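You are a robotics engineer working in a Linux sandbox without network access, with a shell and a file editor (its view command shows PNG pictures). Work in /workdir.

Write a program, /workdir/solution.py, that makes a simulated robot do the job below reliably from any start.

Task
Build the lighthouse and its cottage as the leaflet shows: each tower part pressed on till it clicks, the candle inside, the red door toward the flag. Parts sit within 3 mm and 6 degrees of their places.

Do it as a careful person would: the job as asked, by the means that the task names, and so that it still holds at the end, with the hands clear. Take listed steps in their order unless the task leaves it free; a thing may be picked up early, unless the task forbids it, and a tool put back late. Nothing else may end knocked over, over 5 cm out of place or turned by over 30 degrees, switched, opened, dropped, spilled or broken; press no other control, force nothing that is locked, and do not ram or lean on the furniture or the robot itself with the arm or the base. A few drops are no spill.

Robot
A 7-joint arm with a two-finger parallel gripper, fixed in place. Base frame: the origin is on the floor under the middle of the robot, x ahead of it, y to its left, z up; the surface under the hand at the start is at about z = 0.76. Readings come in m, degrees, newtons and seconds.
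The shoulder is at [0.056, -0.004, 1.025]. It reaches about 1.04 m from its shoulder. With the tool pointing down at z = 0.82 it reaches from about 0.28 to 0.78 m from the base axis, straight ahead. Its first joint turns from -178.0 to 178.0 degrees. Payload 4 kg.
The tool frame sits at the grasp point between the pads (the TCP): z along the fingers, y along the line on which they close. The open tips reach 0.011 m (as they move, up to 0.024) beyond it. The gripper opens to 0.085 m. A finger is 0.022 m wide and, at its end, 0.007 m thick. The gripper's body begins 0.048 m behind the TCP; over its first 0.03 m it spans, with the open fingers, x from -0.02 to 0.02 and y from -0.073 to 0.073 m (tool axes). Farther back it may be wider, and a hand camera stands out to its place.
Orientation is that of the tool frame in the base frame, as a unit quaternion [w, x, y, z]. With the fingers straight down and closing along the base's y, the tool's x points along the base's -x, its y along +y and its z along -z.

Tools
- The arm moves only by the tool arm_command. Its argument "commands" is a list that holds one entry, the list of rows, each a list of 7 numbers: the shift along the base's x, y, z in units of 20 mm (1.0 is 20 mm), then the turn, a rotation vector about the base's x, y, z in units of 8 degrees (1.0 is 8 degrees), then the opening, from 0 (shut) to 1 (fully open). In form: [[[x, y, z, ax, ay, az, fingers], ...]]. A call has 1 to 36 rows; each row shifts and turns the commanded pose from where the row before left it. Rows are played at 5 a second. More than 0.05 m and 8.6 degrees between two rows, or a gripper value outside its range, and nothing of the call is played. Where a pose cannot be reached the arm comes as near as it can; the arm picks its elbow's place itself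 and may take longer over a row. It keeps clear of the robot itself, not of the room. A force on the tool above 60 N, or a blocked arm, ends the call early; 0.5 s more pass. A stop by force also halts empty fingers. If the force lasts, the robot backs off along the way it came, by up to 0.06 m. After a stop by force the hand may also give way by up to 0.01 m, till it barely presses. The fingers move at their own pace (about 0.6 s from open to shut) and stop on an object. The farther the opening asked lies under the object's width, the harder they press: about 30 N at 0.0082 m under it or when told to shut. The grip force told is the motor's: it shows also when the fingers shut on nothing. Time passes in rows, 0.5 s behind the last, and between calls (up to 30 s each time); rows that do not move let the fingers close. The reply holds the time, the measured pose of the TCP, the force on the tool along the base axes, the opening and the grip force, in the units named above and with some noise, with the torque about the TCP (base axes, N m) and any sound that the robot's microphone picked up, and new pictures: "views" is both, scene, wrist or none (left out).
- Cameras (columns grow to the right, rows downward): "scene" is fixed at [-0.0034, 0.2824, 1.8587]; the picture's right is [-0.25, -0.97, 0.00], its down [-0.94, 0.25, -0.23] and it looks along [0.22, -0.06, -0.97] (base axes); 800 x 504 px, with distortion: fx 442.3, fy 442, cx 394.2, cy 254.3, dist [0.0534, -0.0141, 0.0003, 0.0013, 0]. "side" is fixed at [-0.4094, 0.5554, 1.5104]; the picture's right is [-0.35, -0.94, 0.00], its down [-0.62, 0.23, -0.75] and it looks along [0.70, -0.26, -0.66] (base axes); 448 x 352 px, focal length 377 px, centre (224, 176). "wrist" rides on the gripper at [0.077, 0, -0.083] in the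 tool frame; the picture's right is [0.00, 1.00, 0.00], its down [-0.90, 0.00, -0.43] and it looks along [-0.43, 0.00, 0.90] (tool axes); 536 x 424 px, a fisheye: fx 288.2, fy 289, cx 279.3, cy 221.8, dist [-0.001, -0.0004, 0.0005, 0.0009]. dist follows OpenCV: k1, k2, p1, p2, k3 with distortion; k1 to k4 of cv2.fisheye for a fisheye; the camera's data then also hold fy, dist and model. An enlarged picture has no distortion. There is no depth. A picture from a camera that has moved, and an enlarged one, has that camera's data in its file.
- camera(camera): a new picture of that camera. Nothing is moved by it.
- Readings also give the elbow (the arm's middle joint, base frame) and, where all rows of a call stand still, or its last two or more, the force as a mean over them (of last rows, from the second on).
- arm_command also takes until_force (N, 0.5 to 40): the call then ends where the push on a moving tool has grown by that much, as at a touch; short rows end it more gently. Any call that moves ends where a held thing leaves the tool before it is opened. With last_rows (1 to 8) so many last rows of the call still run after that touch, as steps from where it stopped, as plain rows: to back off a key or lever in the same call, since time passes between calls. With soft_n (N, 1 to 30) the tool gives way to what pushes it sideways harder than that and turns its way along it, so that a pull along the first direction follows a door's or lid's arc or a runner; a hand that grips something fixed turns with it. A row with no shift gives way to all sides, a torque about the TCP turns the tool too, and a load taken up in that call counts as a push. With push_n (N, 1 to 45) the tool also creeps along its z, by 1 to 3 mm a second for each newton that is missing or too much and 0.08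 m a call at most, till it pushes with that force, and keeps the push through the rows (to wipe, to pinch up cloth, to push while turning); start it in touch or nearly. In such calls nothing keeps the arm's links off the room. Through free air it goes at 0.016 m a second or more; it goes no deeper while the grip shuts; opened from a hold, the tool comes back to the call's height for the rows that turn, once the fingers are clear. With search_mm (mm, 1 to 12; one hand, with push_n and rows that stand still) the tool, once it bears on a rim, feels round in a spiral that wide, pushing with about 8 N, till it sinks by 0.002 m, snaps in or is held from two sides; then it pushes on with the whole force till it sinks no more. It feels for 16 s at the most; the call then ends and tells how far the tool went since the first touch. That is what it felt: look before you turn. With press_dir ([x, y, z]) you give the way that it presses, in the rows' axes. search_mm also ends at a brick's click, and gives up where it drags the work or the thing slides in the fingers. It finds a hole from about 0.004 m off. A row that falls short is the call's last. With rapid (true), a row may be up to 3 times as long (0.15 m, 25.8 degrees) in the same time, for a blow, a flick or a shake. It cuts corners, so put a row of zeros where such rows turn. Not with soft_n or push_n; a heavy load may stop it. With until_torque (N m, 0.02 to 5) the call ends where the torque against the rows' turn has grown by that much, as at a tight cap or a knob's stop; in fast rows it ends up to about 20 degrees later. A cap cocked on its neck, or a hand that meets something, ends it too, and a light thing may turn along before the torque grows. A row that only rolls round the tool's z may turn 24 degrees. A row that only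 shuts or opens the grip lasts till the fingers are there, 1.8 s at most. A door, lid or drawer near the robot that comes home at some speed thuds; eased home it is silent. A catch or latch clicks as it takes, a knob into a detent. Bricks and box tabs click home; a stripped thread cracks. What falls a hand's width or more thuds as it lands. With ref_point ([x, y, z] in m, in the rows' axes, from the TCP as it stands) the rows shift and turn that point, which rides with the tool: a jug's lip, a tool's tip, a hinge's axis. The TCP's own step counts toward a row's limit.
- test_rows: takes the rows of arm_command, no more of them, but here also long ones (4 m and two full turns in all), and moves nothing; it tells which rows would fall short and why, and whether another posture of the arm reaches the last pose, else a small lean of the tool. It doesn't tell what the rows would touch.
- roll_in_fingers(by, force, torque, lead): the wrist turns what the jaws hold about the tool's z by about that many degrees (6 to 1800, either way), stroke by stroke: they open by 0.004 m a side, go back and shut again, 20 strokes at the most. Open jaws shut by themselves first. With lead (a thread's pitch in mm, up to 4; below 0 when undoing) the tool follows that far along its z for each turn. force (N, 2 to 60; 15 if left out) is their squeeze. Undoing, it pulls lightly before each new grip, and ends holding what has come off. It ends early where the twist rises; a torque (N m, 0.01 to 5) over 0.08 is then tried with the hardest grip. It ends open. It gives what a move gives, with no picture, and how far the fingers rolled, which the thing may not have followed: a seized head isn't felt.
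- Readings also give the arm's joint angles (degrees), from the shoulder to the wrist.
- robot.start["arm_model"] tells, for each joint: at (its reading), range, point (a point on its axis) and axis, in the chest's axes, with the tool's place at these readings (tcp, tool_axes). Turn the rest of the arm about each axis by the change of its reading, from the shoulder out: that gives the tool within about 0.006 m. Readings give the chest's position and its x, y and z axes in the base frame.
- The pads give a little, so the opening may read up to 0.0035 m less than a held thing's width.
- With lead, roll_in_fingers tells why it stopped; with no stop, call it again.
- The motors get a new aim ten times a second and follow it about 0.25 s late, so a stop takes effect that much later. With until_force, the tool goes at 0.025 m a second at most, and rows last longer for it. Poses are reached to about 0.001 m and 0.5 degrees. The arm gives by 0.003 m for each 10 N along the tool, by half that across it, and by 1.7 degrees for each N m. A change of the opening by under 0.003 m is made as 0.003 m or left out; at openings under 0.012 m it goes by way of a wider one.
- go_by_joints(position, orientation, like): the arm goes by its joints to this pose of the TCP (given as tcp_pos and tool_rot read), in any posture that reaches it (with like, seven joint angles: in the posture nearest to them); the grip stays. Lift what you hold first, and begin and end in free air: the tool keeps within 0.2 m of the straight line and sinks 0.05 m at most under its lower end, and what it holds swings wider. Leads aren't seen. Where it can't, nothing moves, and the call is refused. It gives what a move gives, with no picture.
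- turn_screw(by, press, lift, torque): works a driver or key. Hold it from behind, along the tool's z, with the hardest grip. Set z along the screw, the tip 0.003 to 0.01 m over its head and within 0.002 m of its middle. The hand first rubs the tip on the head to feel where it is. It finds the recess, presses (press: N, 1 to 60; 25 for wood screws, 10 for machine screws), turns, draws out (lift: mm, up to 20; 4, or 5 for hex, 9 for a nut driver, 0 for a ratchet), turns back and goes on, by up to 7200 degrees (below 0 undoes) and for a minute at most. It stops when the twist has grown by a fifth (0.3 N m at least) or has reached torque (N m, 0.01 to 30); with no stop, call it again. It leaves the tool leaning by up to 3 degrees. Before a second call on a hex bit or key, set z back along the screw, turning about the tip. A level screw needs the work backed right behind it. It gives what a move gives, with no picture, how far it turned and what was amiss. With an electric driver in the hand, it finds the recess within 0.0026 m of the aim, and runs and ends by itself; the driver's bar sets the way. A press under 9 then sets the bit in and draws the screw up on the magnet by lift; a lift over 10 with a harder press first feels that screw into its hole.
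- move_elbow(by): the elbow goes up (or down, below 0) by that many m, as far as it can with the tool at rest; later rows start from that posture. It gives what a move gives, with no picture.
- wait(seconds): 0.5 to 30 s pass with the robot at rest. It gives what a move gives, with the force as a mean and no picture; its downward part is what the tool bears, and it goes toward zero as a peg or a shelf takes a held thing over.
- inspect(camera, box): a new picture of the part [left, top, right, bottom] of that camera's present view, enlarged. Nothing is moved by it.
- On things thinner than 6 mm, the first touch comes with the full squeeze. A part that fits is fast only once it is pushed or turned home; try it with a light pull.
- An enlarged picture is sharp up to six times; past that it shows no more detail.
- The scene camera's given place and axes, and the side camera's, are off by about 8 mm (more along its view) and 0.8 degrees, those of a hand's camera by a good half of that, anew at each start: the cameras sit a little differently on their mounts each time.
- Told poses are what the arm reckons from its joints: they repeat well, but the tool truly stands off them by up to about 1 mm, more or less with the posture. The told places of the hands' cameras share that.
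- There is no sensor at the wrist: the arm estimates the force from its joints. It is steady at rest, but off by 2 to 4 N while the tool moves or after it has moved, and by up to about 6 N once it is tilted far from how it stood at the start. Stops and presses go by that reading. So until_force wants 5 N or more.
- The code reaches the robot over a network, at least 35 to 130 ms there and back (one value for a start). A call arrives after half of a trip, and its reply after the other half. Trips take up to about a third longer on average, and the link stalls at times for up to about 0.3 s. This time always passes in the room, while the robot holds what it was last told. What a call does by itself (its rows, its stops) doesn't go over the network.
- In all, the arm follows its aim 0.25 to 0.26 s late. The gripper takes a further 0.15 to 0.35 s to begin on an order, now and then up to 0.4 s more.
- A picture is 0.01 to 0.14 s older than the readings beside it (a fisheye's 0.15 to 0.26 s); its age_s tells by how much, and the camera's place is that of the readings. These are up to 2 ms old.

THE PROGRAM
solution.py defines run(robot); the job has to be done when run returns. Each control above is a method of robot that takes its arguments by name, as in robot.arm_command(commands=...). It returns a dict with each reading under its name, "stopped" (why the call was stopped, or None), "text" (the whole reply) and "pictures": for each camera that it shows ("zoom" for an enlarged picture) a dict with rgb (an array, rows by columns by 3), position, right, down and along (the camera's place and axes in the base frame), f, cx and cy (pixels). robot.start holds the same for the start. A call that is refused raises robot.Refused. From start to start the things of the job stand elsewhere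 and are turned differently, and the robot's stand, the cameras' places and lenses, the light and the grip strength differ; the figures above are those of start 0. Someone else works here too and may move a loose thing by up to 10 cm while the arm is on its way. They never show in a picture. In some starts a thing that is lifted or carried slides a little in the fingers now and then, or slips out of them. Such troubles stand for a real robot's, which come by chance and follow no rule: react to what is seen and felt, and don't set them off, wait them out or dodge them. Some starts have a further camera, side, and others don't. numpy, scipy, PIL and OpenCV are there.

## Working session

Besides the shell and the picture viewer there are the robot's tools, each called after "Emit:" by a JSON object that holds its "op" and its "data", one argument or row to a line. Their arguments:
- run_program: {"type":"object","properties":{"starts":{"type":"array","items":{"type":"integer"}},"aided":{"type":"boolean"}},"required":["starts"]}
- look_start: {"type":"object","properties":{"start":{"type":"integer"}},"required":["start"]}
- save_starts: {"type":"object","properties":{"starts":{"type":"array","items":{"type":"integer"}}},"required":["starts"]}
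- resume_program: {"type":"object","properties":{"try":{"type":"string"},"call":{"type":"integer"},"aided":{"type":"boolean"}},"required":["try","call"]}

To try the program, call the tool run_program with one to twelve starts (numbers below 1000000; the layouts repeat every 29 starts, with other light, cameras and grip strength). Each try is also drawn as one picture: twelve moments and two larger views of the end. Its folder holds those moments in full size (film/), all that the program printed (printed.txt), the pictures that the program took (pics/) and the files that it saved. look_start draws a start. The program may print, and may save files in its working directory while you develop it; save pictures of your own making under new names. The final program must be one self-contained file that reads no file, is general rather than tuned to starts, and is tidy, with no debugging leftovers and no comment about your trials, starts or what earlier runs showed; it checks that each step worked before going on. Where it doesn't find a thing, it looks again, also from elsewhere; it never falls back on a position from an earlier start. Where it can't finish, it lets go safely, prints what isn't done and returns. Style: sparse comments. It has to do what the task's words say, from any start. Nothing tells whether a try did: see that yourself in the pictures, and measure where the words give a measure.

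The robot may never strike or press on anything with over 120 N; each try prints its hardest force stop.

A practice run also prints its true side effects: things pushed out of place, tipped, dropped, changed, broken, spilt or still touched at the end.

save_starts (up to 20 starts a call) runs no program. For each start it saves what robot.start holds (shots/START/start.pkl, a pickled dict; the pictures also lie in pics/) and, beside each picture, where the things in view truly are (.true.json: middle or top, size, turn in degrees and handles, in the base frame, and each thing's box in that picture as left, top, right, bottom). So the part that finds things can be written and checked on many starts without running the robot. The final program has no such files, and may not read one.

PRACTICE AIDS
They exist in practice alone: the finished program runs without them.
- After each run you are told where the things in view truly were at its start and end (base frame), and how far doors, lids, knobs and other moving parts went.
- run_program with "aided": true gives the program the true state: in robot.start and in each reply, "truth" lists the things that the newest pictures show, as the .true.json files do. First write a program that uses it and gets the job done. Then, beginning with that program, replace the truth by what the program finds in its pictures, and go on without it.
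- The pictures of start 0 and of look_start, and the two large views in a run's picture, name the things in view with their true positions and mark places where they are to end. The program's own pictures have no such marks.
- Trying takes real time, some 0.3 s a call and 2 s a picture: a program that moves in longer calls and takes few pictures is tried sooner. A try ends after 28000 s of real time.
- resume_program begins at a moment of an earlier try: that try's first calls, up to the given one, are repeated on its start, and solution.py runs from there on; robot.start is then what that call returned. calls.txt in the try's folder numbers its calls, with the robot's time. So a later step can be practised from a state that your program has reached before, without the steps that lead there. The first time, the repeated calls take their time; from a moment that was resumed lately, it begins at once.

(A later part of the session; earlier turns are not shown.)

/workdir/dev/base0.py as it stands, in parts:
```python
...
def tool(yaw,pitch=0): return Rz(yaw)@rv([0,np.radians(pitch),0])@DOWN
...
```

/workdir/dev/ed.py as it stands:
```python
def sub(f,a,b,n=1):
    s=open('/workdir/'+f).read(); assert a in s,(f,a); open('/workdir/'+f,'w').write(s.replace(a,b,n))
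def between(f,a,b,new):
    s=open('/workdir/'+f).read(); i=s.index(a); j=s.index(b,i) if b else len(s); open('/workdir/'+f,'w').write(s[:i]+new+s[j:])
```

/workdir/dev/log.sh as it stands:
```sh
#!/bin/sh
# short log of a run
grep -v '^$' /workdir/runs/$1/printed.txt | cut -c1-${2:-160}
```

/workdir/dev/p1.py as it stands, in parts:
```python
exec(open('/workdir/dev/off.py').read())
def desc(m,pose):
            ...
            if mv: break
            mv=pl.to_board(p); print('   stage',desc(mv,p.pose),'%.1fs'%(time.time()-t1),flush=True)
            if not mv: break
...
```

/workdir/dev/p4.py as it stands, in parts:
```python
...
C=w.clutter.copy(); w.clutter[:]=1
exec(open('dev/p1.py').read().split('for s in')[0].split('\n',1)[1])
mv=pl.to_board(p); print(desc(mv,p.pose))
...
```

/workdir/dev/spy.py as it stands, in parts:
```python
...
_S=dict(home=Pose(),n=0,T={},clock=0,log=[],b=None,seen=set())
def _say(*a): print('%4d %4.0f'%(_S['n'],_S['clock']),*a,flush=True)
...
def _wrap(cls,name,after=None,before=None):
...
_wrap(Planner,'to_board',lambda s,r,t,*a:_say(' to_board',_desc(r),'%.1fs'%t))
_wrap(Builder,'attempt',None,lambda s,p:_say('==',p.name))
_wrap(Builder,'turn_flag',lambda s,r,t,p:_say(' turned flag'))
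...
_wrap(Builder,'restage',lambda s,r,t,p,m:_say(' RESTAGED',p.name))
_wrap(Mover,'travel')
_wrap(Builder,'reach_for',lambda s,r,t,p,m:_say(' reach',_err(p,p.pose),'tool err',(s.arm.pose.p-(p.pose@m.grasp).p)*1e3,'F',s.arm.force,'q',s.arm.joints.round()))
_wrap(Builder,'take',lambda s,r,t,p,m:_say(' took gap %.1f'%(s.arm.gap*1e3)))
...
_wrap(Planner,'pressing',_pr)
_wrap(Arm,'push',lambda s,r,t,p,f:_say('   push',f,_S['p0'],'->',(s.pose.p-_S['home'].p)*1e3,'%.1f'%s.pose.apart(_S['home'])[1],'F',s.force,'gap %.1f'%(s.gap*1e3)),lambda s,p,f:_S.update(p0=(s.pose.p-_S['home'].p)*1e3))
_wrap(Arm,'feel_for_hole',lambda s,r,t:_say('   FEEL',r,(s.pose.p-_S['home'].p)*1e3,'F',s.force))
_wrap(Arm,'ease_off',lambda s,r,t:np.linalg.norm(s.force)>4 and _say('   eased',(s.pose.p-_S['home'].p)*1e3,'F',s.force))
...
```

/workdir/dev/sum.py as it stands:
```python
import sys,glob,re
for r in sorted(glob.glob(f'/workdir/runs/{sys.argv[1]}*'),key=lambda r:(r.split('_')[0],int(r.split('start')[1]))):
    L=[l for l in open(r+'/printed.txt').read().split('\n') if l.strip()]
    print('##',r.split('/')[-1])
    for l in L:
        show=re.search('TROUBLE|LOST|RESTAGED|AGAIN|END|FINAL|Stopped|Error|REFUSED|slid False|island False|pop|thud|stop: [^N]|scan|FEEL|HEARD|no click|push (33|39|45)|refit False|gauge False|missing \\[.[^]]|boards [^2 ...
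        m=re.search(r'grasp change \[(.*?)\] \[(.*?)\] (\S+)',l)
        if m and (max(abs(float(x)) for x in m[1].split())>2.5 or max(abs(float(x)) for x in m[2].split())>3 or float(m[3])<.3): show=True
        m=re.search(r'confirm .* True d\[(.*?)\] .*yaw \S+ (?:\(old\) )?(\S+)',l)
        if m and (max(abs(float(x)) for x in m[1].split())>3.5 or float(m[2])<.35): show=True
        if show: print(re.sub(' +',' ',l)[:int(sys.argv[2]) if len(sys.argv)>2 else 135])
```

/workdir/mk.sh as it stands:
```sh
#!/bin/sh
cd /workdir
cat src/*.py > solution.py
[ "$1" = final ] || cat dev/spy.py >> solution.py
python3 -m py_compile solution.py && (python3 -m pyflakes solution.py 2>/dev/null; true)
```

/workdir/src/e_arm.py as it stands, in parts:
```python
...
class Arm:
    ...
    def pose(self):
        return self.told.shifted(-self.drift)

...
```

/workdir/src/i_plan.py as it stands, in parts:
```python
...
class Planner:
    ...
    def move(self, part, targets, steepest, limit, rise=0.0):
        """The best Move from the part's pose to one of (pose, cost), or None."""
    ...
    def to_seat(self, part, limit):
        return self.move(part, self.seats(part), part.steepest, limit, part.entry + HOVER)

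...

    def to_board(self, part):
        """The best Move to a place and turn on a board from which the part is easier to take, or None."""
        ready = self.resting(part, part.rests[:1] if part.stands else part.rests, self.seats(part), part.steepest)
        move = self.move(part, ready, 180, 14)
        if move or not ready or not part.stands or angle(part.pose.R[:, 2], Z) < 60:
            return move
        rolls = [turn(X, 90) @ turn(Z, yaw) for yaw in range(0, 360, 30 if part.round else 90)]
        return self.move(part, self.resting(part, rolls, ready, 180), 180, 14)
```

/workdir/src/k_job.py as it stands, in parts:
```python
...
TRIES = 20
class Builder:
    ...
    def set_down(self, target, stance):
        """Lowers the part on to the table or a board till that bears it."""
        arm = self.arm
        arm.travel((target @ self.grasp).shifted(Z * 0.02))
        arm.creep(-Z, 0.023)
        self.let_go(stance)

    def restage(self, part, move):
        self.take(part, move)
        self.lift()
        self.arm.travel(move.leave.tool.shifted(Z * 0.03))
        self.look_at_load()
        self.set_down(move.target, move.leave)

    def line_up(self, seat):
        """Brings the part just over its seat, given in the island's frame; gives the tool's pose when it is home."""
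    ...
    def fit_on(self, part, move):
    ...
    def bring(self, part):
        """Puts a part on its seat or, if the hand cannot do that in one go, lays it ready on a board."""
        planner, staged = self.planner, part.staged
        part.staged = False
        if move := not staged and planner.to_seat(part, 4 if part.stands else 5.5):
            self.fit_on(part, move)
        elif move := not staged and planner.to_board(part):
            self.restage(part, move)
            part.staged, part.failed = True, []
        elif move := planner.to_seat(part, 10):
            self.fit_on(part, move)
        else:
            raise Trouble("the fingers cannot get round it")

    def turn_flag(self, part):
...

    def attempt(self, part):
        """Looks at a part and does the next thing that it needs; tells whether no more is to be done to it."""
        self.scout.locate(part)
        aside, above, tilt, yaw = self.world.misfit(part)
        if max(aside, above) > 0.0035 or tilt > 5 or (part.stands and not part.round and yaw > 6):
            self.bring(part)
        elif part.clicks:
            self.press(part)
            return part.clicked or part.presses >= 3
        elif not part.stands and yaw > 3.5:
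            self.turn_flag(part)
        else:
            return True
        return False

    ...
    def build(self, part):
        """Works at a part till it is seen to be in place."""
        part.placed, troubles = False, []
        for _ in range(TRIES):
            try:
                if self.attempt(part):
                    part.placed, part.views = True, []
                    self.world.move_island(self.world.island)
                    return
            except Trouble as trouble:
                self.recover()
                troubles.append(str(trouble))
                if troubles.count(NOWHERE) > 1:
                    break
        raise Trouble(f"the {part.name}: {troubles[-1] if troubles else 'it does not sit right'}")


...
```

```bash
cd /workdir && cat > /tmp/e.py <<'EOF'
import sys; sys.path.insert(0,'/workdir/dev')
from ed import *
sub('src/k_job.py','def attempt(self, part):','def attempt(self, part, degrees):')
sub('src/k_job.py','(part.stands and not part.round and yaw > 6)','(part.stands and yaw > degrees)')
sub('src/k_job.py','elif not part.stands and yaw > 3.5:','elif yaw > degrees:')
sub('src/k_job.py','''        for _ in range(TRIES):
            try:
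                if self.attempt(part):''','''        for count in range(TRIES):
            try:
                if self.attempt(part, 3.5 if count < TRIES / 2 else 5.5):''')
sub('src/k_job.py','''        elif move := planner.to_seat(part, 10):
            self.fit_on(part, move)
        else:''','''        elif move := planner.to_seat(part, 10):
            self.fit_on(part, move)
        elif move := planner.to_board(part, 24):
            self.restage(part, move)
        else:''')
sub('src/k_job.py','''planner.to_board(part):
            self.restage(part, move)
            part.staged, part.failed = True, []
''','''planner.to_board(part, 14):
            self.restage(part, move)
''')
sub('src/k_job.py','''        self.set_down(move.target, move.leave)
''','''        self.set_down(move.target, move.leave)
        part.staged, part.failed = True, []
''')
sub('src/i_plan.py','def to_board(self, part):','def to_board(self, part, limit):')
sub('src/i_plan.py','self.move(part, ready, 180, 14)','self.move(part, ready, 180, limit)')
sub('src/i_plan.py','ready, 180), 180, 14)','ready, 180), 180, limit)')
sub('dev/p1.py','pl.to_board(p)','pl.to_board(p,14)')
sub('dev/spy.py',"lambda s,p:_say('==',p.name)","lambda s,p,d:_say('==',p.name)")
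sub('dev/spy.py',"""_wrap(Arm,'push',lambda s,r,t,p,f:_say(""","""_wrap(Arm,'push',lambda s,r,t,p,f:f>10 and _say(""")
sub('dev/spy.py',"""_wrap(Arm,'feel_for_hole',lambda s,r,t:_say('   FEEL',r,(s.pose.p-_S['home'].p)*1e3,'F',s.force))""","""_wrap(Arm,'feel_for_hole',lambda s,r,t:_say('   FEEL',r,_S['n']-_S['n0'],_S['f0'],(s.pose.p-_S['home'].p)*1e3,'F',s.force),lambda s:_S.update(n0=_S['n'],f0=(s.pose.p-_S['home'].p)*1e3))""")
sub('dev/spy.py',"""_wrap(Mover,'travel')""","""_wrap(Mover,'travel')
_wrap(Builder,'back_off',None,lambda s,st:traceback.extract_stack()[-3].name=='reach_for' and _say('  MET at',(s.arm.pose.p-st.tool.p)*1e3,'F',s.arm.force))""")
EOF
python3 /tmp/e.py; ./mk.sh
sed -i "s/'TROUBLE|LOST/'TROUBLE|MET|UNTWIST|LOST/" dev/sum.py
```

```text
(no output)
```

Emit:
{"op": "run_program", "data": {
  "starts": [16,45,31,41,38,39,32,48,35,36],
  "aided": true
}}

```text
start 16: the program ran to its end; ended at 291 s after 250 calls; force stops 0; side effects: none; picture: runs/023_start16/film.png
truly, at the start (base frame, m): rocky island middle [0.367, 0.469, 0.78], turned -49.0 degrees; battery candle middle [0.614, 0.246, 0.785], turned 17.0 degrees; white cottage middle [0.502, 0.225, 0.787], turned -140.0 degrees; blue cottage roof middle [0.484, 0.315, 0.78], turned 35.0 degrees; yellow flag pole middle [0.787, 0.231, 0.764], turned 134.0 degrees; large white storey middle [0.272, 0.658, 0.788], turned -50.0 degrees; large red storey middle [0.012, 0.705, 0.785], turned -69.0 degrees; small white storey middle [0.098, 0.603, 0.786], turned -155.0 degrees; small red storey middle [0.212, 0.59, 0.788], turned 96.0 degrees; blue gallery middle [0.185, 0.7, 0.781], turned -46.0 degrees; clear lantern middle [0.7, 0.122, 0.786], turned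 145.0 degrees; red dome middle [0.59, 0.177, 0.788], turned -73.0 degrees; cottage board middle [0.62, 0.245, 0.775], turned -45.0 degrees
truly, at the end (base frame, m): rocky island middle [0.367, 0.469, 0.78], turned -49.0 degrees; battery candle middle [0.614, 0.246, 0.785], turned 17.0 degrees; white cottage middle [0.404, 0.436, 0.808], turned -49.0 degrees; blue cottage roof middle [0.484, 0.315, 0.78], turned 35.0 degrees; yellow flag pole middle [0.343, 0.436, 0.822], turned 84.0 degrees; large white storey middle [0.272, 0.658, 0.788], turned -50.0 degrees; large red storey middle [0.012, 0.705, 0.785], turned -69.0 degrees; small white storey middle [0.098, 0.603, 0.786], turned -155.0 degrees; small red storey middle [0.212, 0.59, 0.788], turned 96.0 degrees; blue gallery middle [0.185, 0.7, 0.781], turned -46.0 degrees; clear lantern middle [0.7, 0.122, 0.786], turned 146.0 degrees; red dome middle [0.59, 0.177, 0.788], turned -73.0 degrees

start 45: the program ran to its end; ended at 913 s after 595 calls; force stops 0; side effects: none; picture: runs/023_start45/film.png
truly, at the start (base frame, m): rocky island middle [0.367, 0.469, 0.78], turned -49.0 degrees; battery candle middle [0.614, 0.246, 0.785], turned 17.0 degrees; white cottage middle [0.502, 0.225, 0.787], turned -140.0 degrees; blue cottage roof middle [0.484, 0.315, 0.78], turned 35.0 degrees; yellow flag pole middle [0.787, 0.231, 0.764], turned 134.0 degrees; large white storey middle [0.272, 0.658, 0.788], turned -50.0 degrees; large red storey middle [0.012, 0.705, 0.785], turned -69.0 degrees; small white storey middle [0.098, 0.603, 0.786], turned -155.0 degrees; small red storey middle [0.212, 0.59, 0.788], turned 96.0 degrees; blue gallery middle [0.185, 0.7, 0.781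], turned -46.0 degrees; clear lantern middle [0.7, 0.122, 0.786], turned 145.0 degrees; red dome middle [0.59, 0.177, 0.788], turned -73.0 degrees; tower board middle [0.185, 0.7, 0.764], turned -46.0 degrees
truly, at the end (base frame, m): rocky island middle [0.367, 0.469, 0.78], turned -49.0 degrees; battery candle middle [0.345, 0.513, 0.957], turned 58.0 degrees; white cottage middle [0.403, 0.436, 0.808], turned -49.0 degrees; blue cottage roof middle [0.404, 0.436, 0.833], turned 131.0 degrees; yellow flag pole middle [0.351, 0.412, 0.822], turned -49.0 degrees; large white storey middle [0.345, 0.513, 0.814], turned -48.0 degrees; large red storey middle [0.345, 0.513, 0.846], turned -25.0 degrees; small white storey middle [0.345, 0.513, 0.878], turned -139.0 degrees; small red storey middle [0.345, 0.513, 0.91], turned 77.0 degrees; blue gallery middle [0.345, 0.513, 0.935], turned -64.0 degrees; clear lantern middle [0.345, 0.513, 0.96], turned -112.0 degrees; red dome middle [0.345, 0.513, 0.99], turned -41.0 degrees; cottage board middle [0.62, 0.245, 0.775], turned -45.0 degrees; lighthouse leaflet middle [0.594, 0.636, 0.893], turned -45.0 degrees; tower board middle [0.185, 0.7, 0.764], turned -46.0 degrees

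start 31: the program ran to its end; ended at 908 s after 588 calls; force stops 0; side effects: none; picture: runs/023_start31/film.png
truly, at the start (base frame, m): rocky island middle [0.373, 0.472, 0.78], turned -45.0 degrees; battery candle middle [0.425, 0.252, 0.785], turned -173.0 degrees; white cottage middle [0.556, 0.271, 0.787], turned 146.0 degrees; blue cottage roof middle [0.64, 0.078, 0.779], turned 42.0 degrees; yellow flag pole middle [0.663, 0.16, 0.773], turned -138.0 degrees; large white storey middle [0.229, 0.631, 0.788], turned -50.0 degrees; large red storey middle [0.167, 0.532, 0.788], turned -135.0 degrees; small white storey middle [0.101, 0.723, 0.788], turned -102.0 degrees; small red storey middle [0.095, 0.591, 0.788], turned -149.0 degrees; blue gallery middle [0.135, 0.65, 0.781], turned -50.0 degrees; clear lantern middle [0.562, 0.372, 0.788], turned -72.0 degrees; red dome middle [0.666, 0.236, 0.788], turned -53.0 degrees; cottage board middle [0.578, 0.221, 0.775], turned -47.0 degrees
truly, at the end (base frame, m): rocky island middle [0.374, 0.473, 0.78], turned -45.0 degrees; battery candle middle [0.348, 0.515, 0.957], turned -143.0 degrees; white cottage middle [0.412, 0.443, 0.808], turned -45.0 degrees; blue cottage roof middle [0.412, 0.443, 0.833], turned 135.0 degrees; yellow flag pole middle [0.362, 0.414, 0.822], turned -45.0 degrees; large white storey middle [0.348, 0.516, 0.813], turned -46.0 degrees; large red storey middle [0.348, 0.516, 0.846], turned -149.0 degrees; small white storey middle [0.348, 0.516, 0.878], turned -135.0 degrees; small red storey middle [0.348, 0.516, 0.91], turned -163.0 degrees; blue gallery middle [0.348, 0.516, 0.935], turned -65.0 degrees; clear lantern middle [0.348, 0.516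, 0.959], turned -42.0 degrees; red dome middle [0.348, 0.516, 0.99], turned 37.0 degrees; lighthouse leaflet middle [0.558, 0.601, 0.893], turned -45.0 degrees; cottage board middle [0.578, 0.221, 0.775], turned -47.0 degrees; tower board middle [0.135, 0.65, 0.764], turned -50.0 degrees

start 41: the program ran to its end; ended at 820 s after 541 calls; force stops 0; side effects: none; picture: runs/023_start41/film.png
truly, at the start (base frame, m): rocky island middle [0.492, 0.431, 0.78], turned -42.0 degrees; battery candle middle [0.673, 0.166, 0.785], turned -44.0 degrees; white cottage middle [0.721, 0.071, 0.787], turned 126.0 degrees; blue cottage roof middle [0.585, 0.138, 0.782], turned 89.0 degrees; yellow flag pole middle [0.66, 0.198, 0.773], turned -104.0 degrees; large white storey middle [0.248, 0.635, 0.788], turned 147.0 degrees; large red storey middle [0.181, 0.534, 0.788], turned 35.0 degrees; small white storey middle [0.218, 0.721, 0.788], turned 38.0 degrees; small red storey middle [0.271, 0.483, 0.788], turned 53.0 degrees; blue gallery middle [0.097, 0.622, 0.781], turned 44.0 degrees; clear lantern middle [0.671, 0.309, 0.788], turned 42.0 degrees; red dome middle [0.589, 0.261, 0.786], turned 133.0 degrees; tower board middle [0.257, 0.611, 0.764], turned -50.0 degrees
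truly, at the end (base frame, m): rocky island middle [0.491, 0.429, 0.78], turned -43.0 degrees; battery candle middle [0.464, 0.471, 0.957], turned -13.0 degrees; white cottage middle [0.531, 0.4, 0.808], turned -43.0 degrees; blue cottage roof middle [0.531, 0.4, 0.833], turned 137.0 degrees; yellow flag pole middle [0.48, 0.37, 0.822], turned -43.0 degrees; large white storey middle [0.464, 0.471, 0.813], turned 136.0 degrees; large red storey middle [0.464, 0.471, 0.846], turned 7.0 degrees; small white storey middle [0.464, 0.471, 0.878], turned 47.0 degrees; small red storey middle [0.464, 0.471, 0.91], turned 40.0 degrees; blue gallery middle [0.464, 0.471, 0.935], turned 18.0 degrees; clear lantern middle [0.464, 0.471, 0.959], turned 59.0 degrees; red dome middle [0.464, 0.471, 0.99], turned -135.0 degrees; lighthouse leaflet middle [0.664, 0.566, 0.893], turned -45.0 degrees; cottage board middle [0.698, 0.164, 0.775], turned -45.0 degrees; tower board middle [0.257, 0.611, 0.764], turned -50.0 degrees

start 38: the program ran to its end; ended at 1413 s after 730 calls; force stops 0; side effects: none; picture: runs/023_start38/film.png
truly, at the start (base frame, m): rocky island middle [0.505, 0.349, 0.78], turned 140.0 degrees; battery candle middle [0.606, 0.103, 0.785], turned -120.0 degrees; white cottage middle [0.769, 0.139, 0.787], turned 78.0 degrees; blue cottage roof middle [0.788, 0.013, 0.782], turned 170.0 degrees; yellow flag pole middle [0.891, 0.105, 0.764], turned 119.0 degrees; large white storey middle [0.414, 0.517, 0.787], turned -70.0 degrees; large red storey middle [0.128, 0.614, 0.788], turned 63.0 degrees; small white storey middle [0.233, 0.673, 0.788], turned -92.0 degrees; small red storey middle [0.163, 0.545, 0.788],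 turned -127.0 degrees; blue gallery middle [0.309, 0.579, 0.781], turned -170.0 degrees; clear lantern middle [0.72, 0.252, 0.788], turned -127.0 degrees; red dome middle [0.673, 0.094, 0.788], turned -45.0 degrees; cottage board middle [0.726, 0.14, 0.775], turned -45.0 degrees
truly, at the end (base frame, m): rocky island middle [0.505, 0.349, 0.78], turned 140.0 degrees; battery candle middle [0.341, 0.31, 0.772], turned 87.0 degrees; white cottage middle [0.463, 0.376, 0.808], turned 140.0 degrees; blue cottage roof middle [0.463, 0.376, 0.833], turned 140.0 degrees; yellow flag pole middle [0.512, 0.408, 0.822], turned 139.0 degrees; large white storey middle [0.534, 0.309, 0.813], turned -130.0 degrees; large red storey middle [0.534, 0.309, 0.845], turned 24.0 degrees; small white storey middle [0.145, 0.162, 0.071], turned 47.0 degrees; small red storey middle [0.123, 0.185, 0.073], turned 45.0 degrees; blue gallery middle [0.105, 0.203, 0.075], turned 43.0 degrees; clear lantern middle [0.088, 0.22, 0.076], turned 52.0 degrees; red dome middle [0.673, 0.094, 0.788], turned -45.0 degrees; side plate middle [1.004, -0.183, 0.77], turned -45.0 degrees; cottage board middle [0.726, 0.14, 0.775], turned -45.0 degrees

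start 39: the program ran to its end; ended at 955 s after 654 calls; force stops 0; side effects: none; picture: runs/023_start39/film.png
truly, at the start (base frame, m): rocky island middle [0.526, 0.442, 0.78], turned -44.0 degrees; battery candle middle [0.74, 0.036, 0.785], turned 54.0 degrees; white cottage middle [0.781, 0.301, 0.787], turned 88.0 degrees; blue cottage roof middle [0.709, 0.209, 0.782], turned 87.0 degrees; yellow flag pole middle [0.861, 0.128, 0.766], turned -82.0 degrees; large white storey middle [0.382, 0.605, 0.788], turned 119.0 degrees; large red storey middle [0.347, 0.527, 0.785], turned -38.0 degrees; small white storey middle [0.227, 0.792, 0.788], turned 158.0 degrees; small red storey middle [0.292, 0.579, 0.788], turned -46.0 degrees; blue gallery middle [0.193, 0.639, 0.781], turned 160.0 degrees; clear lantern middle [0.644, 0.274, 0.788], turned 95.0 degrees; red dome middle [0.634, 0.116, 0.785], turned 6.0 degrees; tower board middle [0.283, 0.674, 0.764], turned -46.0 degrees
truly, at the end (base frame, m): rocky island middle [0.526, 0.442, 0.78], turned -43.0 degrees; battery candle middle [0.499, 0.484, 0.957], turned 100.0 degrees; white cottage middle [0.565, 0.413, 0.808], turned -44.0 degrees; blue cottage roof middle [0.565, 0.413, 0.833], turned 136.0 degrees; yellow flag pole middle [0.515, 0.383, 0.822], turned -43.0 degrees; large white storey middle [0.499, 0.483, 0.813], turned 136.0 degrees; large red storey middle [0.499, 0.483, 0.845], turned -29.0 degrees; small white storey middle [0.499, 0.483, 0.877], turned 137.0 degrees; small red storey middle [0.499, 0.483, 0.91], turned -59.0 degrees; blue gallery middle [0.499, 0.483, 0.935], turned 131.0 degrees; clear lantern middle [0.499, 0.483, 0.959], turned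 111.0 degrees; red dome middle [0.499, 0.483, 0.989], turned 22.0 degrees; lighthouse leaflet middle [0.7, 0.601, 0.893], turned -45.0 degrees; cottage board middle [0.726, 0.21, 0.775], turned -45.0 degrees; tower board middle [0.283, 0.674, 0.764], turned -46.0 degrees

start 32: the program ran to its end; ended at 890 s after 567 calls; force stops 0; side effects: none; picture: runs/023_start32/film.png
truly, at the start (base frame, m): rocky island middle [0.484, 0.365, 0.78], turned 48.0 degrees; battery candle middle [0.721, 0.292, 0.785], turned -4.0 degrees; white cottage middle [0.75, 0.169, 0.787], turned -10.0 degrees; blue cottage roof middle [0.716, 0.009, 0.782], turned 163.0 degrees; yellow flag pole middle [0.84, 0.026, 0.764], turned 174.0 degrees; large white storey middle [0.34, 0.561, 0.788], turned -102.0 degrees; large red storey middle [0.185, 0.524, 0.788], turned -112.0 degrees; small white storey middle [0.365, 0.46, 0.786], turned -131.0 degrees; small red storey middle [0.113, 0.57, 0.786], turned 151.0 degrees; blue gallery middle [0.266, 0.643, 0.781], turned -13.0 degrees; clear lantern middle [0.534, 0.147, 0.784], turned -12.0 degrees; red dome middle [0.662, 0.247, 0.788], turned 56.0 degrees
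truly, at the end (base frame, m): rocky island middle [0.484, 0.365, 0.78], turned 48.0 degrees; battery candle middle [0.442, 0.337, 0.957], turned 13.0 degrees; white cottage middle [0.512, 0.405, 0.808], turned 48.0 degrees; blue cottage roof middle [0.512, 0.405, 0.833], turned 48.0 degrees; yellow flag pole middle [0.544, 0.356, 0.822], turned 46.0 degrees; large white storey middle [0.443, 0.337, 0.813], turned -132.0 degrees; large red storey middle [0.443, 0.337, 0.846], turned -153.0 degrees; small white storey middle [0.443, 0.337, 0.878], turned 139.0 degrees; small red storey middle [0.443, 0.337, 0.91], turned 128.0 degrees; blue gallery middle [0.443, 0.337, 0.935], turned -38.0 degrees; clear lantern middle [0.443, 0.337, 0.959], turned 6.0 degrees; red dome middle [0.443, 0.337, 0.989], turned 74.0 degrees; lighthouse leaflet middle [0.7, 0.53, 0.893], turned -45.0 degrees; cottage board middle [0.726, 0.139, 0.775], turned -45.0 degrees; tower board middle [0.285, 0.594, 0.764], turned -41.0 degrees

start 48: the program ran to its end; ended at 923 s after 617 calls; force stops 0; side effects: none; picture: runs/023_start48/film.png
truly, at the start (base frame, m): rocky island middle [0.398, 0.391, 0.78], turned -46.0 degrees; battery candle middle [0.441, 0.236, 0.772], turned -136.0 degrees; white cottage middle [0.591, 0.27, 0.787], turned -54.0 degrees; blue cottage roof middle [0.69, 0.041, 0.78], turned 11.0 degrees; yellow flag pole middle [0.607, 0.07, 0.773], turned 5.0 degrees; large white storey middle [0.208, 0.58, 0.788], turned 51.0 degrees; large red storey middle [0.189, 0.466, 0.788], turned 97.0 degrees; small white storey middle [0.077, 0.724, 0.786], turned -121.0 degrees; small red storey middle [0.097, 0.515, 0.788], turned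 109.0 degrees; blue gallery middle [0.076, 0.612, 0.781], turned -139.0 degrees; clear lantern middle [0.561, -0.024, 0.785], turned 137.0 degrees; red dome middle [0.475, 0.109, 0.788], turned -45.0 degrees; lighthouse leaflet middle [0.558, 0.53, 0.893], turned -45.0 degrees; cottage board middle [0.581, 0.139, 0.775], turned -44.0 degrees
truly, at the end (base frame, m): rocky island middle [0.398, 0.391, 0.78], turned -46.0 degrees; battery candle middle [0.374, 0.434, 0.957], turned 74.0 degrees; white cottage middle [0.436, 0.36, 0.808], turned -47.0 degrees; blue cottage roof middle [0.436, 0.361, 0.833], turned 133.0 degrees; yellow flag pole middle [0.385, 0.333, 0.822], turned -46.0 degrees; large white storey middle [0.373, 0.434, 0.814], turned 44.0 degrees; large red storey middle [0.373, 0.434, 0.846], turned 67.0 degrees; small white storey middle [0.373, 0.434, 0.878], turned -135.0 degrees; small red storey middle [0.373, 0.434, 0.91], turned 79.0 degrees; blue gallery middle [0.373, 0.434, 0.935], turned 175.0 degrees; clear lantern middle [0.373, 0.434, 0.96], turned 144.0 degrees; red dome middle [0.373, 0.434, 0.99], turned -7.0 degrees; lighthouse leaflet middle [0.558, 0.53, 0.893], turned -45.0 degrees; cottage board middle [0.581, 0.139, 0.775], turned -44.0 degrees; tower board middle [0.146, 0.587, 0.764], turned -47.0 degrees

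start 35: the program ran to its end; ended at 878 s after 582 calls; force stops 0; side effects: none; picture: runs/023_start35/film.png
truly, at the start (base frame, m): rocky island middle [0.415, 0.415, 0.78], turned -44.0 degrees; battery candle middle [0.475, 0.174, 0.785], turned 132.0 degrees; white cottage middle [0.624, 0.203, 0.787], turned -83.0 degrees; blue cottage roof middle [0.679, 0.101, 0.782], turned 118.0 degrees; yellow flag pole middle [0.698, 0.242, 0.773], turned 38.0 degrees; large white storey middle [0.296, 0.565, 0.788], turned 107.0 degrees; large red storey middle [0.068, 0.554, 0.787], turned -73.0 degrees; small white storey middle [0.207, 0.669, 0.788], turned -5.0 degrees; small red storey middle [0.001, 0.63, 0.786], turned -9.0 degrees; blue gallery middle [0.075, 0.677, 0.781], turned -38.0 degrees; clear lantern middle [0.534, 0.264, 0.785], turned 33.0 degrees; red dome middle [0.52, 0.123, 0.788], turned -162.0 degrees; cottage board middle [0.633, 0.159, 0.775], turned -47.0 degrees
truly, at the end (base frame, m): rocky island middle [0.415, 0.415, 0.78], turned -44.0 degrees; battery candle middle [0.388, 0.457, 0.957], turned 163.0 degrees; white cottage middle [0.454, 0.385, 0.808], turned -45.0 degrees; blue cottage roof middle [0.454, 0.385, 0.833], turned 135.0 degrees; yellow flag pole middle [0.403, 0.357, 0.822], turned -42.0 degrees; large white storey middle [0.389, 0.457, 0.814], turned 136.0 degrees; large red storey middle [0.389, 0.457, 0.846], turned -70.0 degrees; small white storey middle [0.389, 0.457, 0.878], turned -44.0 degrees; small red storey middle [0.389, 0.457, 0.91], turned 8.0 degrees; blue gallery middle [0.389, 0.457, 0.935], turned -65.0 degrees; clear lantern middle [0.389, 0.457, 0.96],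 turned 122.0 degrees; red dome middle [0.389, 0.457, 0.99], turned -131.0 degrees; lighthouse leaflet middle [0.594, 0.566, 0.893], turned -45.0 degrees; cottage board middle [0.633, 0.159, 0.775], turned -47.0 degrees; tower board middle [0.177, 0.627, 0.764], turned -47.0 degrees

start 36: the program ran to its end; ended at 12 s after 12 calls; force stops 0; side effects: none; picture: runs/023_start36/film.png
truly, at the start (base frame, m): rocky island middle [0.526, 0.366, 0.78], turned -44.0 degrees; battery candle middle [0.769, 0.211, 0.785], turned -67.0 degrees; white cottage middle [0.742, 0.156, 0.787], turned -65.0 degrees; blue cottage roof middle [0.73, 0.024, 0.782], turned -136.0 degrees; yellow flag pole middle [0.575, 0.141, 0.77], turned -69.0 degrees; large white storey middle [0.423, 0.532, 0.787], turned -128.0 degrees; large red storey middle [0.121, 0.629, 0.786], turned -57.0 degrees; small white storey middle [0.234, 0.679, 0.788], turned 90.0 degrees; small red storey middle [0.201, 0.533, 0.788], turned -173.0 degrees; blue gallery middle [0.323, 0.455, 0.781], turned 35.0 degrees; clear lantern middle [0.698, 0.254, 0.788], turned -91.0 degrees; red dome middle [0.661, 0.065, 0.788], turned -53.0 degrees; cottage board middle [0.734, 0.135, 0.775], turned -47.0 degrees
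truly, at the end (base frame, m): rocky island middle [0.526, 0.366, 0.78], turned -44.0 degrees; battery candle middle [0.769, 0.211, 0.785], turned -67.0 degrees; white cottage middle [0.742, 0.156, 0.787], turned -65.0 degrees; blue cottage roof middle [0.73, 0.024, 0.782], turned -136.0 degrees; yellow flag pole middle [0.575, 0.141, 0.77], turned -69.0 degrees; large white storey middle [0.423, 0.532, 0.787], turned -128.0 degrees; large red storey middle [0.121, 0.629, 0.786], turned -57.0 degrees; small white storey middle [0.234, 0.679, 0.788], turned 90.0 degrees; small red storey middle [0.201, 0.533, 0.788], turned -173.0 degrees; blue gallery middle [0.323, 0.455, 0.781], turned 35.0 degrees; clear lantern middle [0.698, 0.254, 0.788], turned -91.0 degrees; red dome middle [0.661, 0.065, 0.788], turned -53.0 degrees; lighthouse leaflet middle [0.7, 0.53, 0.893], turned -45.0 degrees
```

```bash
cd /workdir && dev/log.sh 023_start36 220; echo; dev/log.sh 023_start16 200 | awk '/== flag/{f=1} f' | head -44; echo; python3 dev/sum.py 023 150 | grep -v NONE | awk '/^##/{n=0; skip=($2~/start(16|36)$/)} !skip && n++<22'
```

```text
   8   11   test_rows: would fall short: row 2, 3, 4, 5, 6, 7, 8 (row 2: joint 1 at its end (1 is at the shoulder); short by 0.019 m and 8.0 degrees; another posture of the arm reaches the last pose)
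   9   11   test_rows: would fall short: row 3, 4, 5, 6, 7, 8, 9, 10, 11, 12, 13, 14, 15, 16, 17, 18, 19, 20, 21, 22, 23 (row 3: joint 1 at its end (1 is at the shoulder); short by 0.003 m and 3.0 degrees; another postur
  10   12  UNTWIST [175. -38.  95.  70.  46.  93. -34.]
  11   12   test_rows: would fall short: row 2, 3, 4, 5, 6, 7, 8, 9 (row 2: joint 1 at its end (1 is at the shoulder); short by 0.028 m and 11.0 degrees; another posture of the arm reaches the last pose)
  12   12   test_rows: would fall short: row 2, 3, 4, 5, 6, 7, 8, 9, 10, 11, 12, 13, 14, 15, 16, 17, 18, 19, 20, 21, 22, 23 (row 2: joint 1 at its end (1 is at the shoulder); short by 0.003 m and 3.0 degrees; another pos
  12   12 TROUBLE in travel : the arm finds no way
  12   12 TROUBLE in survey : the arm finds no way
Stopped, the arm finds no way.
Not in place: the cottage.
Not in place: the flag.
Not in place: the roof.
Not in place: the large white storey.
Not in place: the large red storey.
Not in place: the small white storey.
Not in place: the small red storey.
Not in place: the gallery.
Not in place: the candle.
Not in place: the lantern.
Not in place: the dome.
  12   12 END cpu 1 ['cottage', 'flag', 'roof', 'large white storey', 'large red storey', 'small white storey', 'small red storey', 'gallery', 'candle', 'lantern', 'dome']
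  12   12 FINAL cot 253/-22/0/-21 fla 178/-53/90/-25 roo 354/-51/0/88 lws 144/-27/16/6 lrs 437/-60/17/0 sws 378/-90/0/44 srs 323/-122/0/0 gal 182/-153/0/0 can 335/-172/0/0 lan 252/-171/0/0 dom 381/-202/0/0

  73  130 == flag
  79  138  confirm flag True d[ 0.1  0.7 -0.7] tilt 90.1/90 yaw 134/134.0 0.42
  79  138  to_seat NONE 0.1s
  79  138  to_board w10 pitch 135 tip [-0.  2. 98.] | tilt 45 roll 29 op 27 c5.45 | tilt 45 roll -88 op 27 c0.02 | 12.25 1.2s
  79  138  move w10 pitch 135 tip [-0.  2. 98.] | tilt 45 roll 29 op 27 c5.45 | tilt 45 roll -88 op 27 c0.02 | 12.25
  89  153  reach d[-0.   0.8 -1. ] tilt 89.6/90 yaw 134/134.0 tool err [ 0.3 -0.5 -0.4] F [-0.7 -1.2 -0.2] q [ -6.  67. -31.  69.  -6.  11.  52.]
  90  155  took gap 9.6
  94  162  grasp change [ 4.6  2.3 -8.8] [  0.9 -14.   -2.7] 0.36 d[-0.3  1.4  7.2] tilt 103.6/93 yaw 35/33.0
 101  173    creep [ 0.   0.1 -0.3] 0.3 F [-1.5 -0.4  8.8]
 102  174    eased [ 0.1  0.3 -0.1] F [-1.7 -0.3  6. ]
 104  177  RESTAGED flag
 104  177 == flag
 110  187  confirm flag True d[-0.8  1.  -0.1] tilt 90.1/90 yaw 28/28.0 0.48
 110  187  to_seat w13 pitch 60 tip [ 0. -1. 31.] | tilt 30 roll -93 op 31 c0.04 | tilt 60 roll 46 op 31 c0.04 | 3.85 0.6s
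 110  187  move w13 pitch 60 tip [ 0. -1. 31.] | tilt 30 roll -93 op 31 c0.04 | tilt 60 roll 46 op 31 c0.04 | 3.85
 117  197  reach d[-0.8  1.  -0.1] tilt 90.1/90 yaw 28/28.0 tool err [-0.2  0.4  0.2] F [ 1.1 -0.7 -0.2] q [ 12.  64. -18.  57. -15.  64. -76.]
 118  199  took gap 12.8
 122  208  island True [ 0.7 -0.5  0.2] -0.3 0.72
 123  208  grasp change [ 1.7 -0.2  7.6] [-3.9 -2.7  2.3] 0.45 d[ 0.1  1.  -1.5] tilt 3.0/3 yaw 171/170.0
 126  211  grasp change [ 0.1  0.1 -0.1] [-0.  -0.   0.1] 0.42 d[-0.4  0.7 -1. ] tilt 0.4/0 yaw 175/175.0
 130  215  lined up [ 0.8  1.  20.4] 0.5 F [-0.5 -1.3 -2.5]
 134  222    creep [-0.4  0.3 -1.8] 0.3 F [-0.5 -1.4  0.1]
 134  222  slid True [-0.4  0.3 -1.8] F [-0.5 -1.4  0.1]
 137  226 == flag
 144  240   refit True [ 0.3  0.1 -0. ] -0.2
 144  240  confirm flag True d[-0.8  1.4  0.7] tilt 0.2/0 yaw 175/175.0 0.45 seat [  0.3  -0.2   0.2 135.6]
 144  240  move w10 pitch 0 tip [ 0.  0. 86.] | tilt 0 roll 114 op 27 c0.00 | tilt 0 roll -110 op 27 c0.01 | 3.80
 146  242   test_rows: would fall short: row 10, 11, 12, 13, 14 (row 10: joint 6, 7 at its end (1 is at the shoulder); short by 0.007 m and 14.0 degrees; another posture of the arm reaches the last po
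 155  257  reach d[-0.7  1.3  0.7] tilt 0.2/0 yaw 175/175.0 tool err [-0.5 -0.1 -0. ] F [0.8 0.1 2.3] q [  40.   39.  -28.   88. -159.  -59.  -88.]
 156  258  took gap 9.1
 157  258    in hand 0.43 guess yaw 175 d[-0.1  1.  -0.3] tilt 0.5/0 yaw 175/175.0 rel 10 F [0.9 0.  2.4]
 159  262    in hand 0.33 guess yaw 74 d[-0.4  1.1  1.2] tilt 0.8/1 yaw 84/85.0 rel 20 F [-2.  -0.5  0.5]
 161  264    in hand 0.32 guess yaw 84 d[-0.2  0.9  1.9] tilt 1.3/1 yaw 84/85.0 rel 19 F [-2.3 -0.3  0.2]
 165  269  turned flag
 165  269 == flag
 166  269   test_rows: would fall short: row 6, 7 (row 6: the arm would meet the robot's body; short by 0.005 m and 4.0 degrees; another posture of the arm reaches the last pose)
 167  269   test_rows: would fall short: row 2, 3, 4, 5, 6, 7, 8, 9, 10, 11, 12, 13, 14, 25, 26 (row 2: joint 5, 7 at its end (1 is at the shoulder); short by 0.002 m and 14.0 degrees; another posture
 168  272  UNTWIST [  53.   33.   -9.   33. -175. -115. -174.]
 169  272   test_rows: would fall short: row 10 (row 10: the arm would meet the robot's body; short by 0.024 m and 4.0 degrees; another posture of the arm reaches the last pose)
 170  272   test_rows: would fall short: row 2, 3, 4, 5, 6, 7, 8, 9, 10, 11, 12, 13, 14, 25, 26 (row 2: joint 5, 7 at its end (1 is at the shoulder); short by 0.01 m and 12.0 degrees; another posture 
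 170  272 TROUBLE in travel : the arm finds no way
 170  272 TROUBLE in attempt : the arm finds no way
 170  272 == flag
 171  272   test_rows: would fall short: row 10 (row 10: the arm would meet the robot's body; short by 0.024 m and 4.0 degrees; another posture of the arm reaches the last pose)

## 023_start31
 105 196 RESTAGED flag
 199 332 FEEL True 2 [-0.2 0. 5.3] [-1.2 -0.8 -0.3] F [ 0.4 -1.4 2.3]
 238 388 FEEL True 2 [0.3 1.6 4.2] [-0.6 0. 1.7] F [-0.2 -1.6 1.9]
 556 858 stop: None heard: pop F [-0.6, -1.0, 3.7] gap 0.0511
 588 908 END cpu 80 []
 588 908 FINAL cot 1/-0/0/0 fla 2/-1/0/0 roo 1/0/0/0 lws 1/-1/0/-1 lrs 1/0/0/0 sws 1/0/0/0 srs 1/0/0/0 gal 1/1/0/0 can 2/0/0/0 lan 1/-0/0/0 dom 1/-0/0
## 023_start32
 6 13 UNTWIST [ -1. 28. 1. 41. -1. 111. 1.]
 100 177 RESTAGED flag
 488 767 stop: None heard: snap, pop, pop F [0.6, 0.3, 5.3] gap 0.0417
 507 798 stop: row 3: the held thing left the tool heard: None F [1.2, 1.0, 1.7] gap 0.0297
 567 890 END cpu 75 []
 567 890 FINAL cot 1/-0/0/0 fla 2/-1/0/-2 roo 1/0/0/0 lws 2/-1/0/0 lrs 2/0/0/0 sws 2/0/0/1 srs 2/0/0/0 gal 2/1/0/0 can 1/0/0/0 lan 2/-0/0/0 dom 2/-1/0
## 023_start35
 389 598 LOST gallery
 395 605 scan [ 75.8 676.3 768.7] ['gallery']
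 470 712 stop: None heard: pop F [0.5, -0.7, 5.1] gap 0.0236
 582 878 END cpu 79 []
 582 878 FINAL cot 2/-0/0/-1 fla 1/-1/0/2 roo 2/0/0/-1 lws 2/0/0/0 lrs 2/0/0/0 sws 2/0/0/0 srs 2/0/0/0 gal 2/1/0/0 can 1/0/0/0 lan 2/1/0/0 dom 2/-0/0/
## 023_start38
 102 179 RESTAGED flag
 134 232 FEEL True 3 [ 0.9 0. 15.6] [ 0.8 -0.5 11.1] F [-0.7 -0.9 1.3]
 517 793 stop: None heard: snap, pop F [1.9, -0.9, 20.3] gap 0.0369
 518 795 stop: row 5: the held thing left the tool heard: snap, pop F [1.8, 0.7, 5.7] gap 0.0348
 518 795 push 33 [ 1. -2. -4.7] -> [ 1.3 -4.5 -14.9] 0.7 F [1.8 0.7 5.7] gap 34.8
 519 798 stop: None heard: pop, snap F [2.4, 0.3, 33.7] gap 0.0328
 519 798 push 39 [ 1.3 -4.5 -14.9] -> [ 0.8 -4.2 -20.4] 1.0 F [ 2.4 0.3 33.7] gap 32.8
 520 800 push 45 [ 0.8 -4.2 -20.4] -> [ 0.9 -4.4 -20.8] 1.4 F [ 2. 0.1 46.5] gap 33.5
 522 804 stop: None heard: thud, thud, thud, thud F [0.0, 2.7, 0.5] gap 0.0291
 522 804 press False 5
 528 812 LOST lantern
 537 820 scan [533.8 309.6 769.1] ['lantern']
 544 844 LOST lantern
 550 862 scan [504.6 350.9 769.1] ['lantern']
 556 878 scan [726.3 140.4 769.1] ['lantern']
 562 898 LOST lantern
 568 921 LOST lantern
 574 941 LOST lantern
 580 951 scan [280.9 585.8 769.1] ['lantern']
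 587 972 LOST lantern
 594 994 scan [893.5 -38. 769.1] ['lantern']
## 023_start39
 61 117 RESTAGED cottage
 221 347 grasp change [-0.5 -0.1 4.1] [ 0.1 -0.3 0. ] 0.65 d[-0.5 2.1 0.9] tilt 0.5/1 yaw 46/140.0
 224 350 grasp change [-0. -0. 6.4] [-0.1 1.7 -0. ] 0.70 d[-0.5 1.1 1.1] tilt 1.8/1 yaw 46/143.0
 291 444 TROUBLE in attempt : it has moved
 298 453 LOST large red storey
 304 460 scan [343.7 529.5 769.6] ['large red storey']
 408 605 LOST gallery
 457 671 scan [188.2 640.2 769.6] ['gallery']
 593 865 stop: None heard: snap, pop F [0.9, -0.8, 18.5] gap 0.0326
 594 867 stop: row 3: the held thing left the tool heard: snap F [-1.5, -1.5, 4.4] gap 0.0285
 594 867 push 33 [ 2.2 -1.8 -4.7] -> [ 4.1 -2.9 -3.7] 0.5 F [-1.5 -1.5 4.4] gap 28.5
 595 868 stop: row 1: the held thing left the tool heard: pop F [-0.2, -0.8, 0.7] gap 0.03
 654 955 END cpu 95 []
 654 955 FINAL cot 1/-0/0/-1 fla 1/-1/0/0 roo 1/0/0/-1 lws 2/-1/0/-1 lrs 2/-1/0/0 sws 2/-1/0/0 srs 2/0/0/0 gal 2/1/0/0 can 1/0/0/0 lan 2/-0/0/0 dom 2/
## 023_start41
 541 820 END cpu 72 []
 541 820 FINAL cot 1/-0/0/0 fla 1/-1/0/0 roo 1/0/0/0 lws 1/-1/0/-1 lrs 1/0/0/0 sws 1/0/0/0 srs 1/0/0/0 gal 1/1/0/0 can 1/0/0/0 lan 1/-0/0/0 dom 1/-0/0
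## 023_start45
 99 177 RESTAGED flag
 530 815 LOST dome
 537 824 scan [590.6 176.9 769.3] ['dome']
 595 912 END cpu 80 []
 595 912 FINAL cot 1/-0/0/0 fla 1/-1/0/0 roo 1/0/0/0 lws 2/0/0/1 lrs 2/0/0/0 sws 2/0/0/0 srs 2/0/0/0 gal 2/1/0/0 can 2/0/0/0 lan 2/1/0/0 dom 2/-0/0/0
## 023_start48
 346 520 FEEL True 2 [ 0.5 -0.3 6.3] [-0.1 -0.6 2.7] F [-0.7 0.9 0.1]
 443 668 RESTAGED candle
 544 813 LOST dome
 552 824 scan [475.2 108.8 769.4] ['dome']
 617 923 END cpu 93 []
 617 923 FINAL cot 1/-0/0/-1 fla 1/-1/0/0 roo 0/0/0/-1 lws 1/0/0/0 lrs 1/0/0/0 sws 1/0/0/1 srs 1/0/0/0 gal 1/1/0/0 can 2/0/0/0 lan 1/1/0/0 dom 1/-0/0/
```

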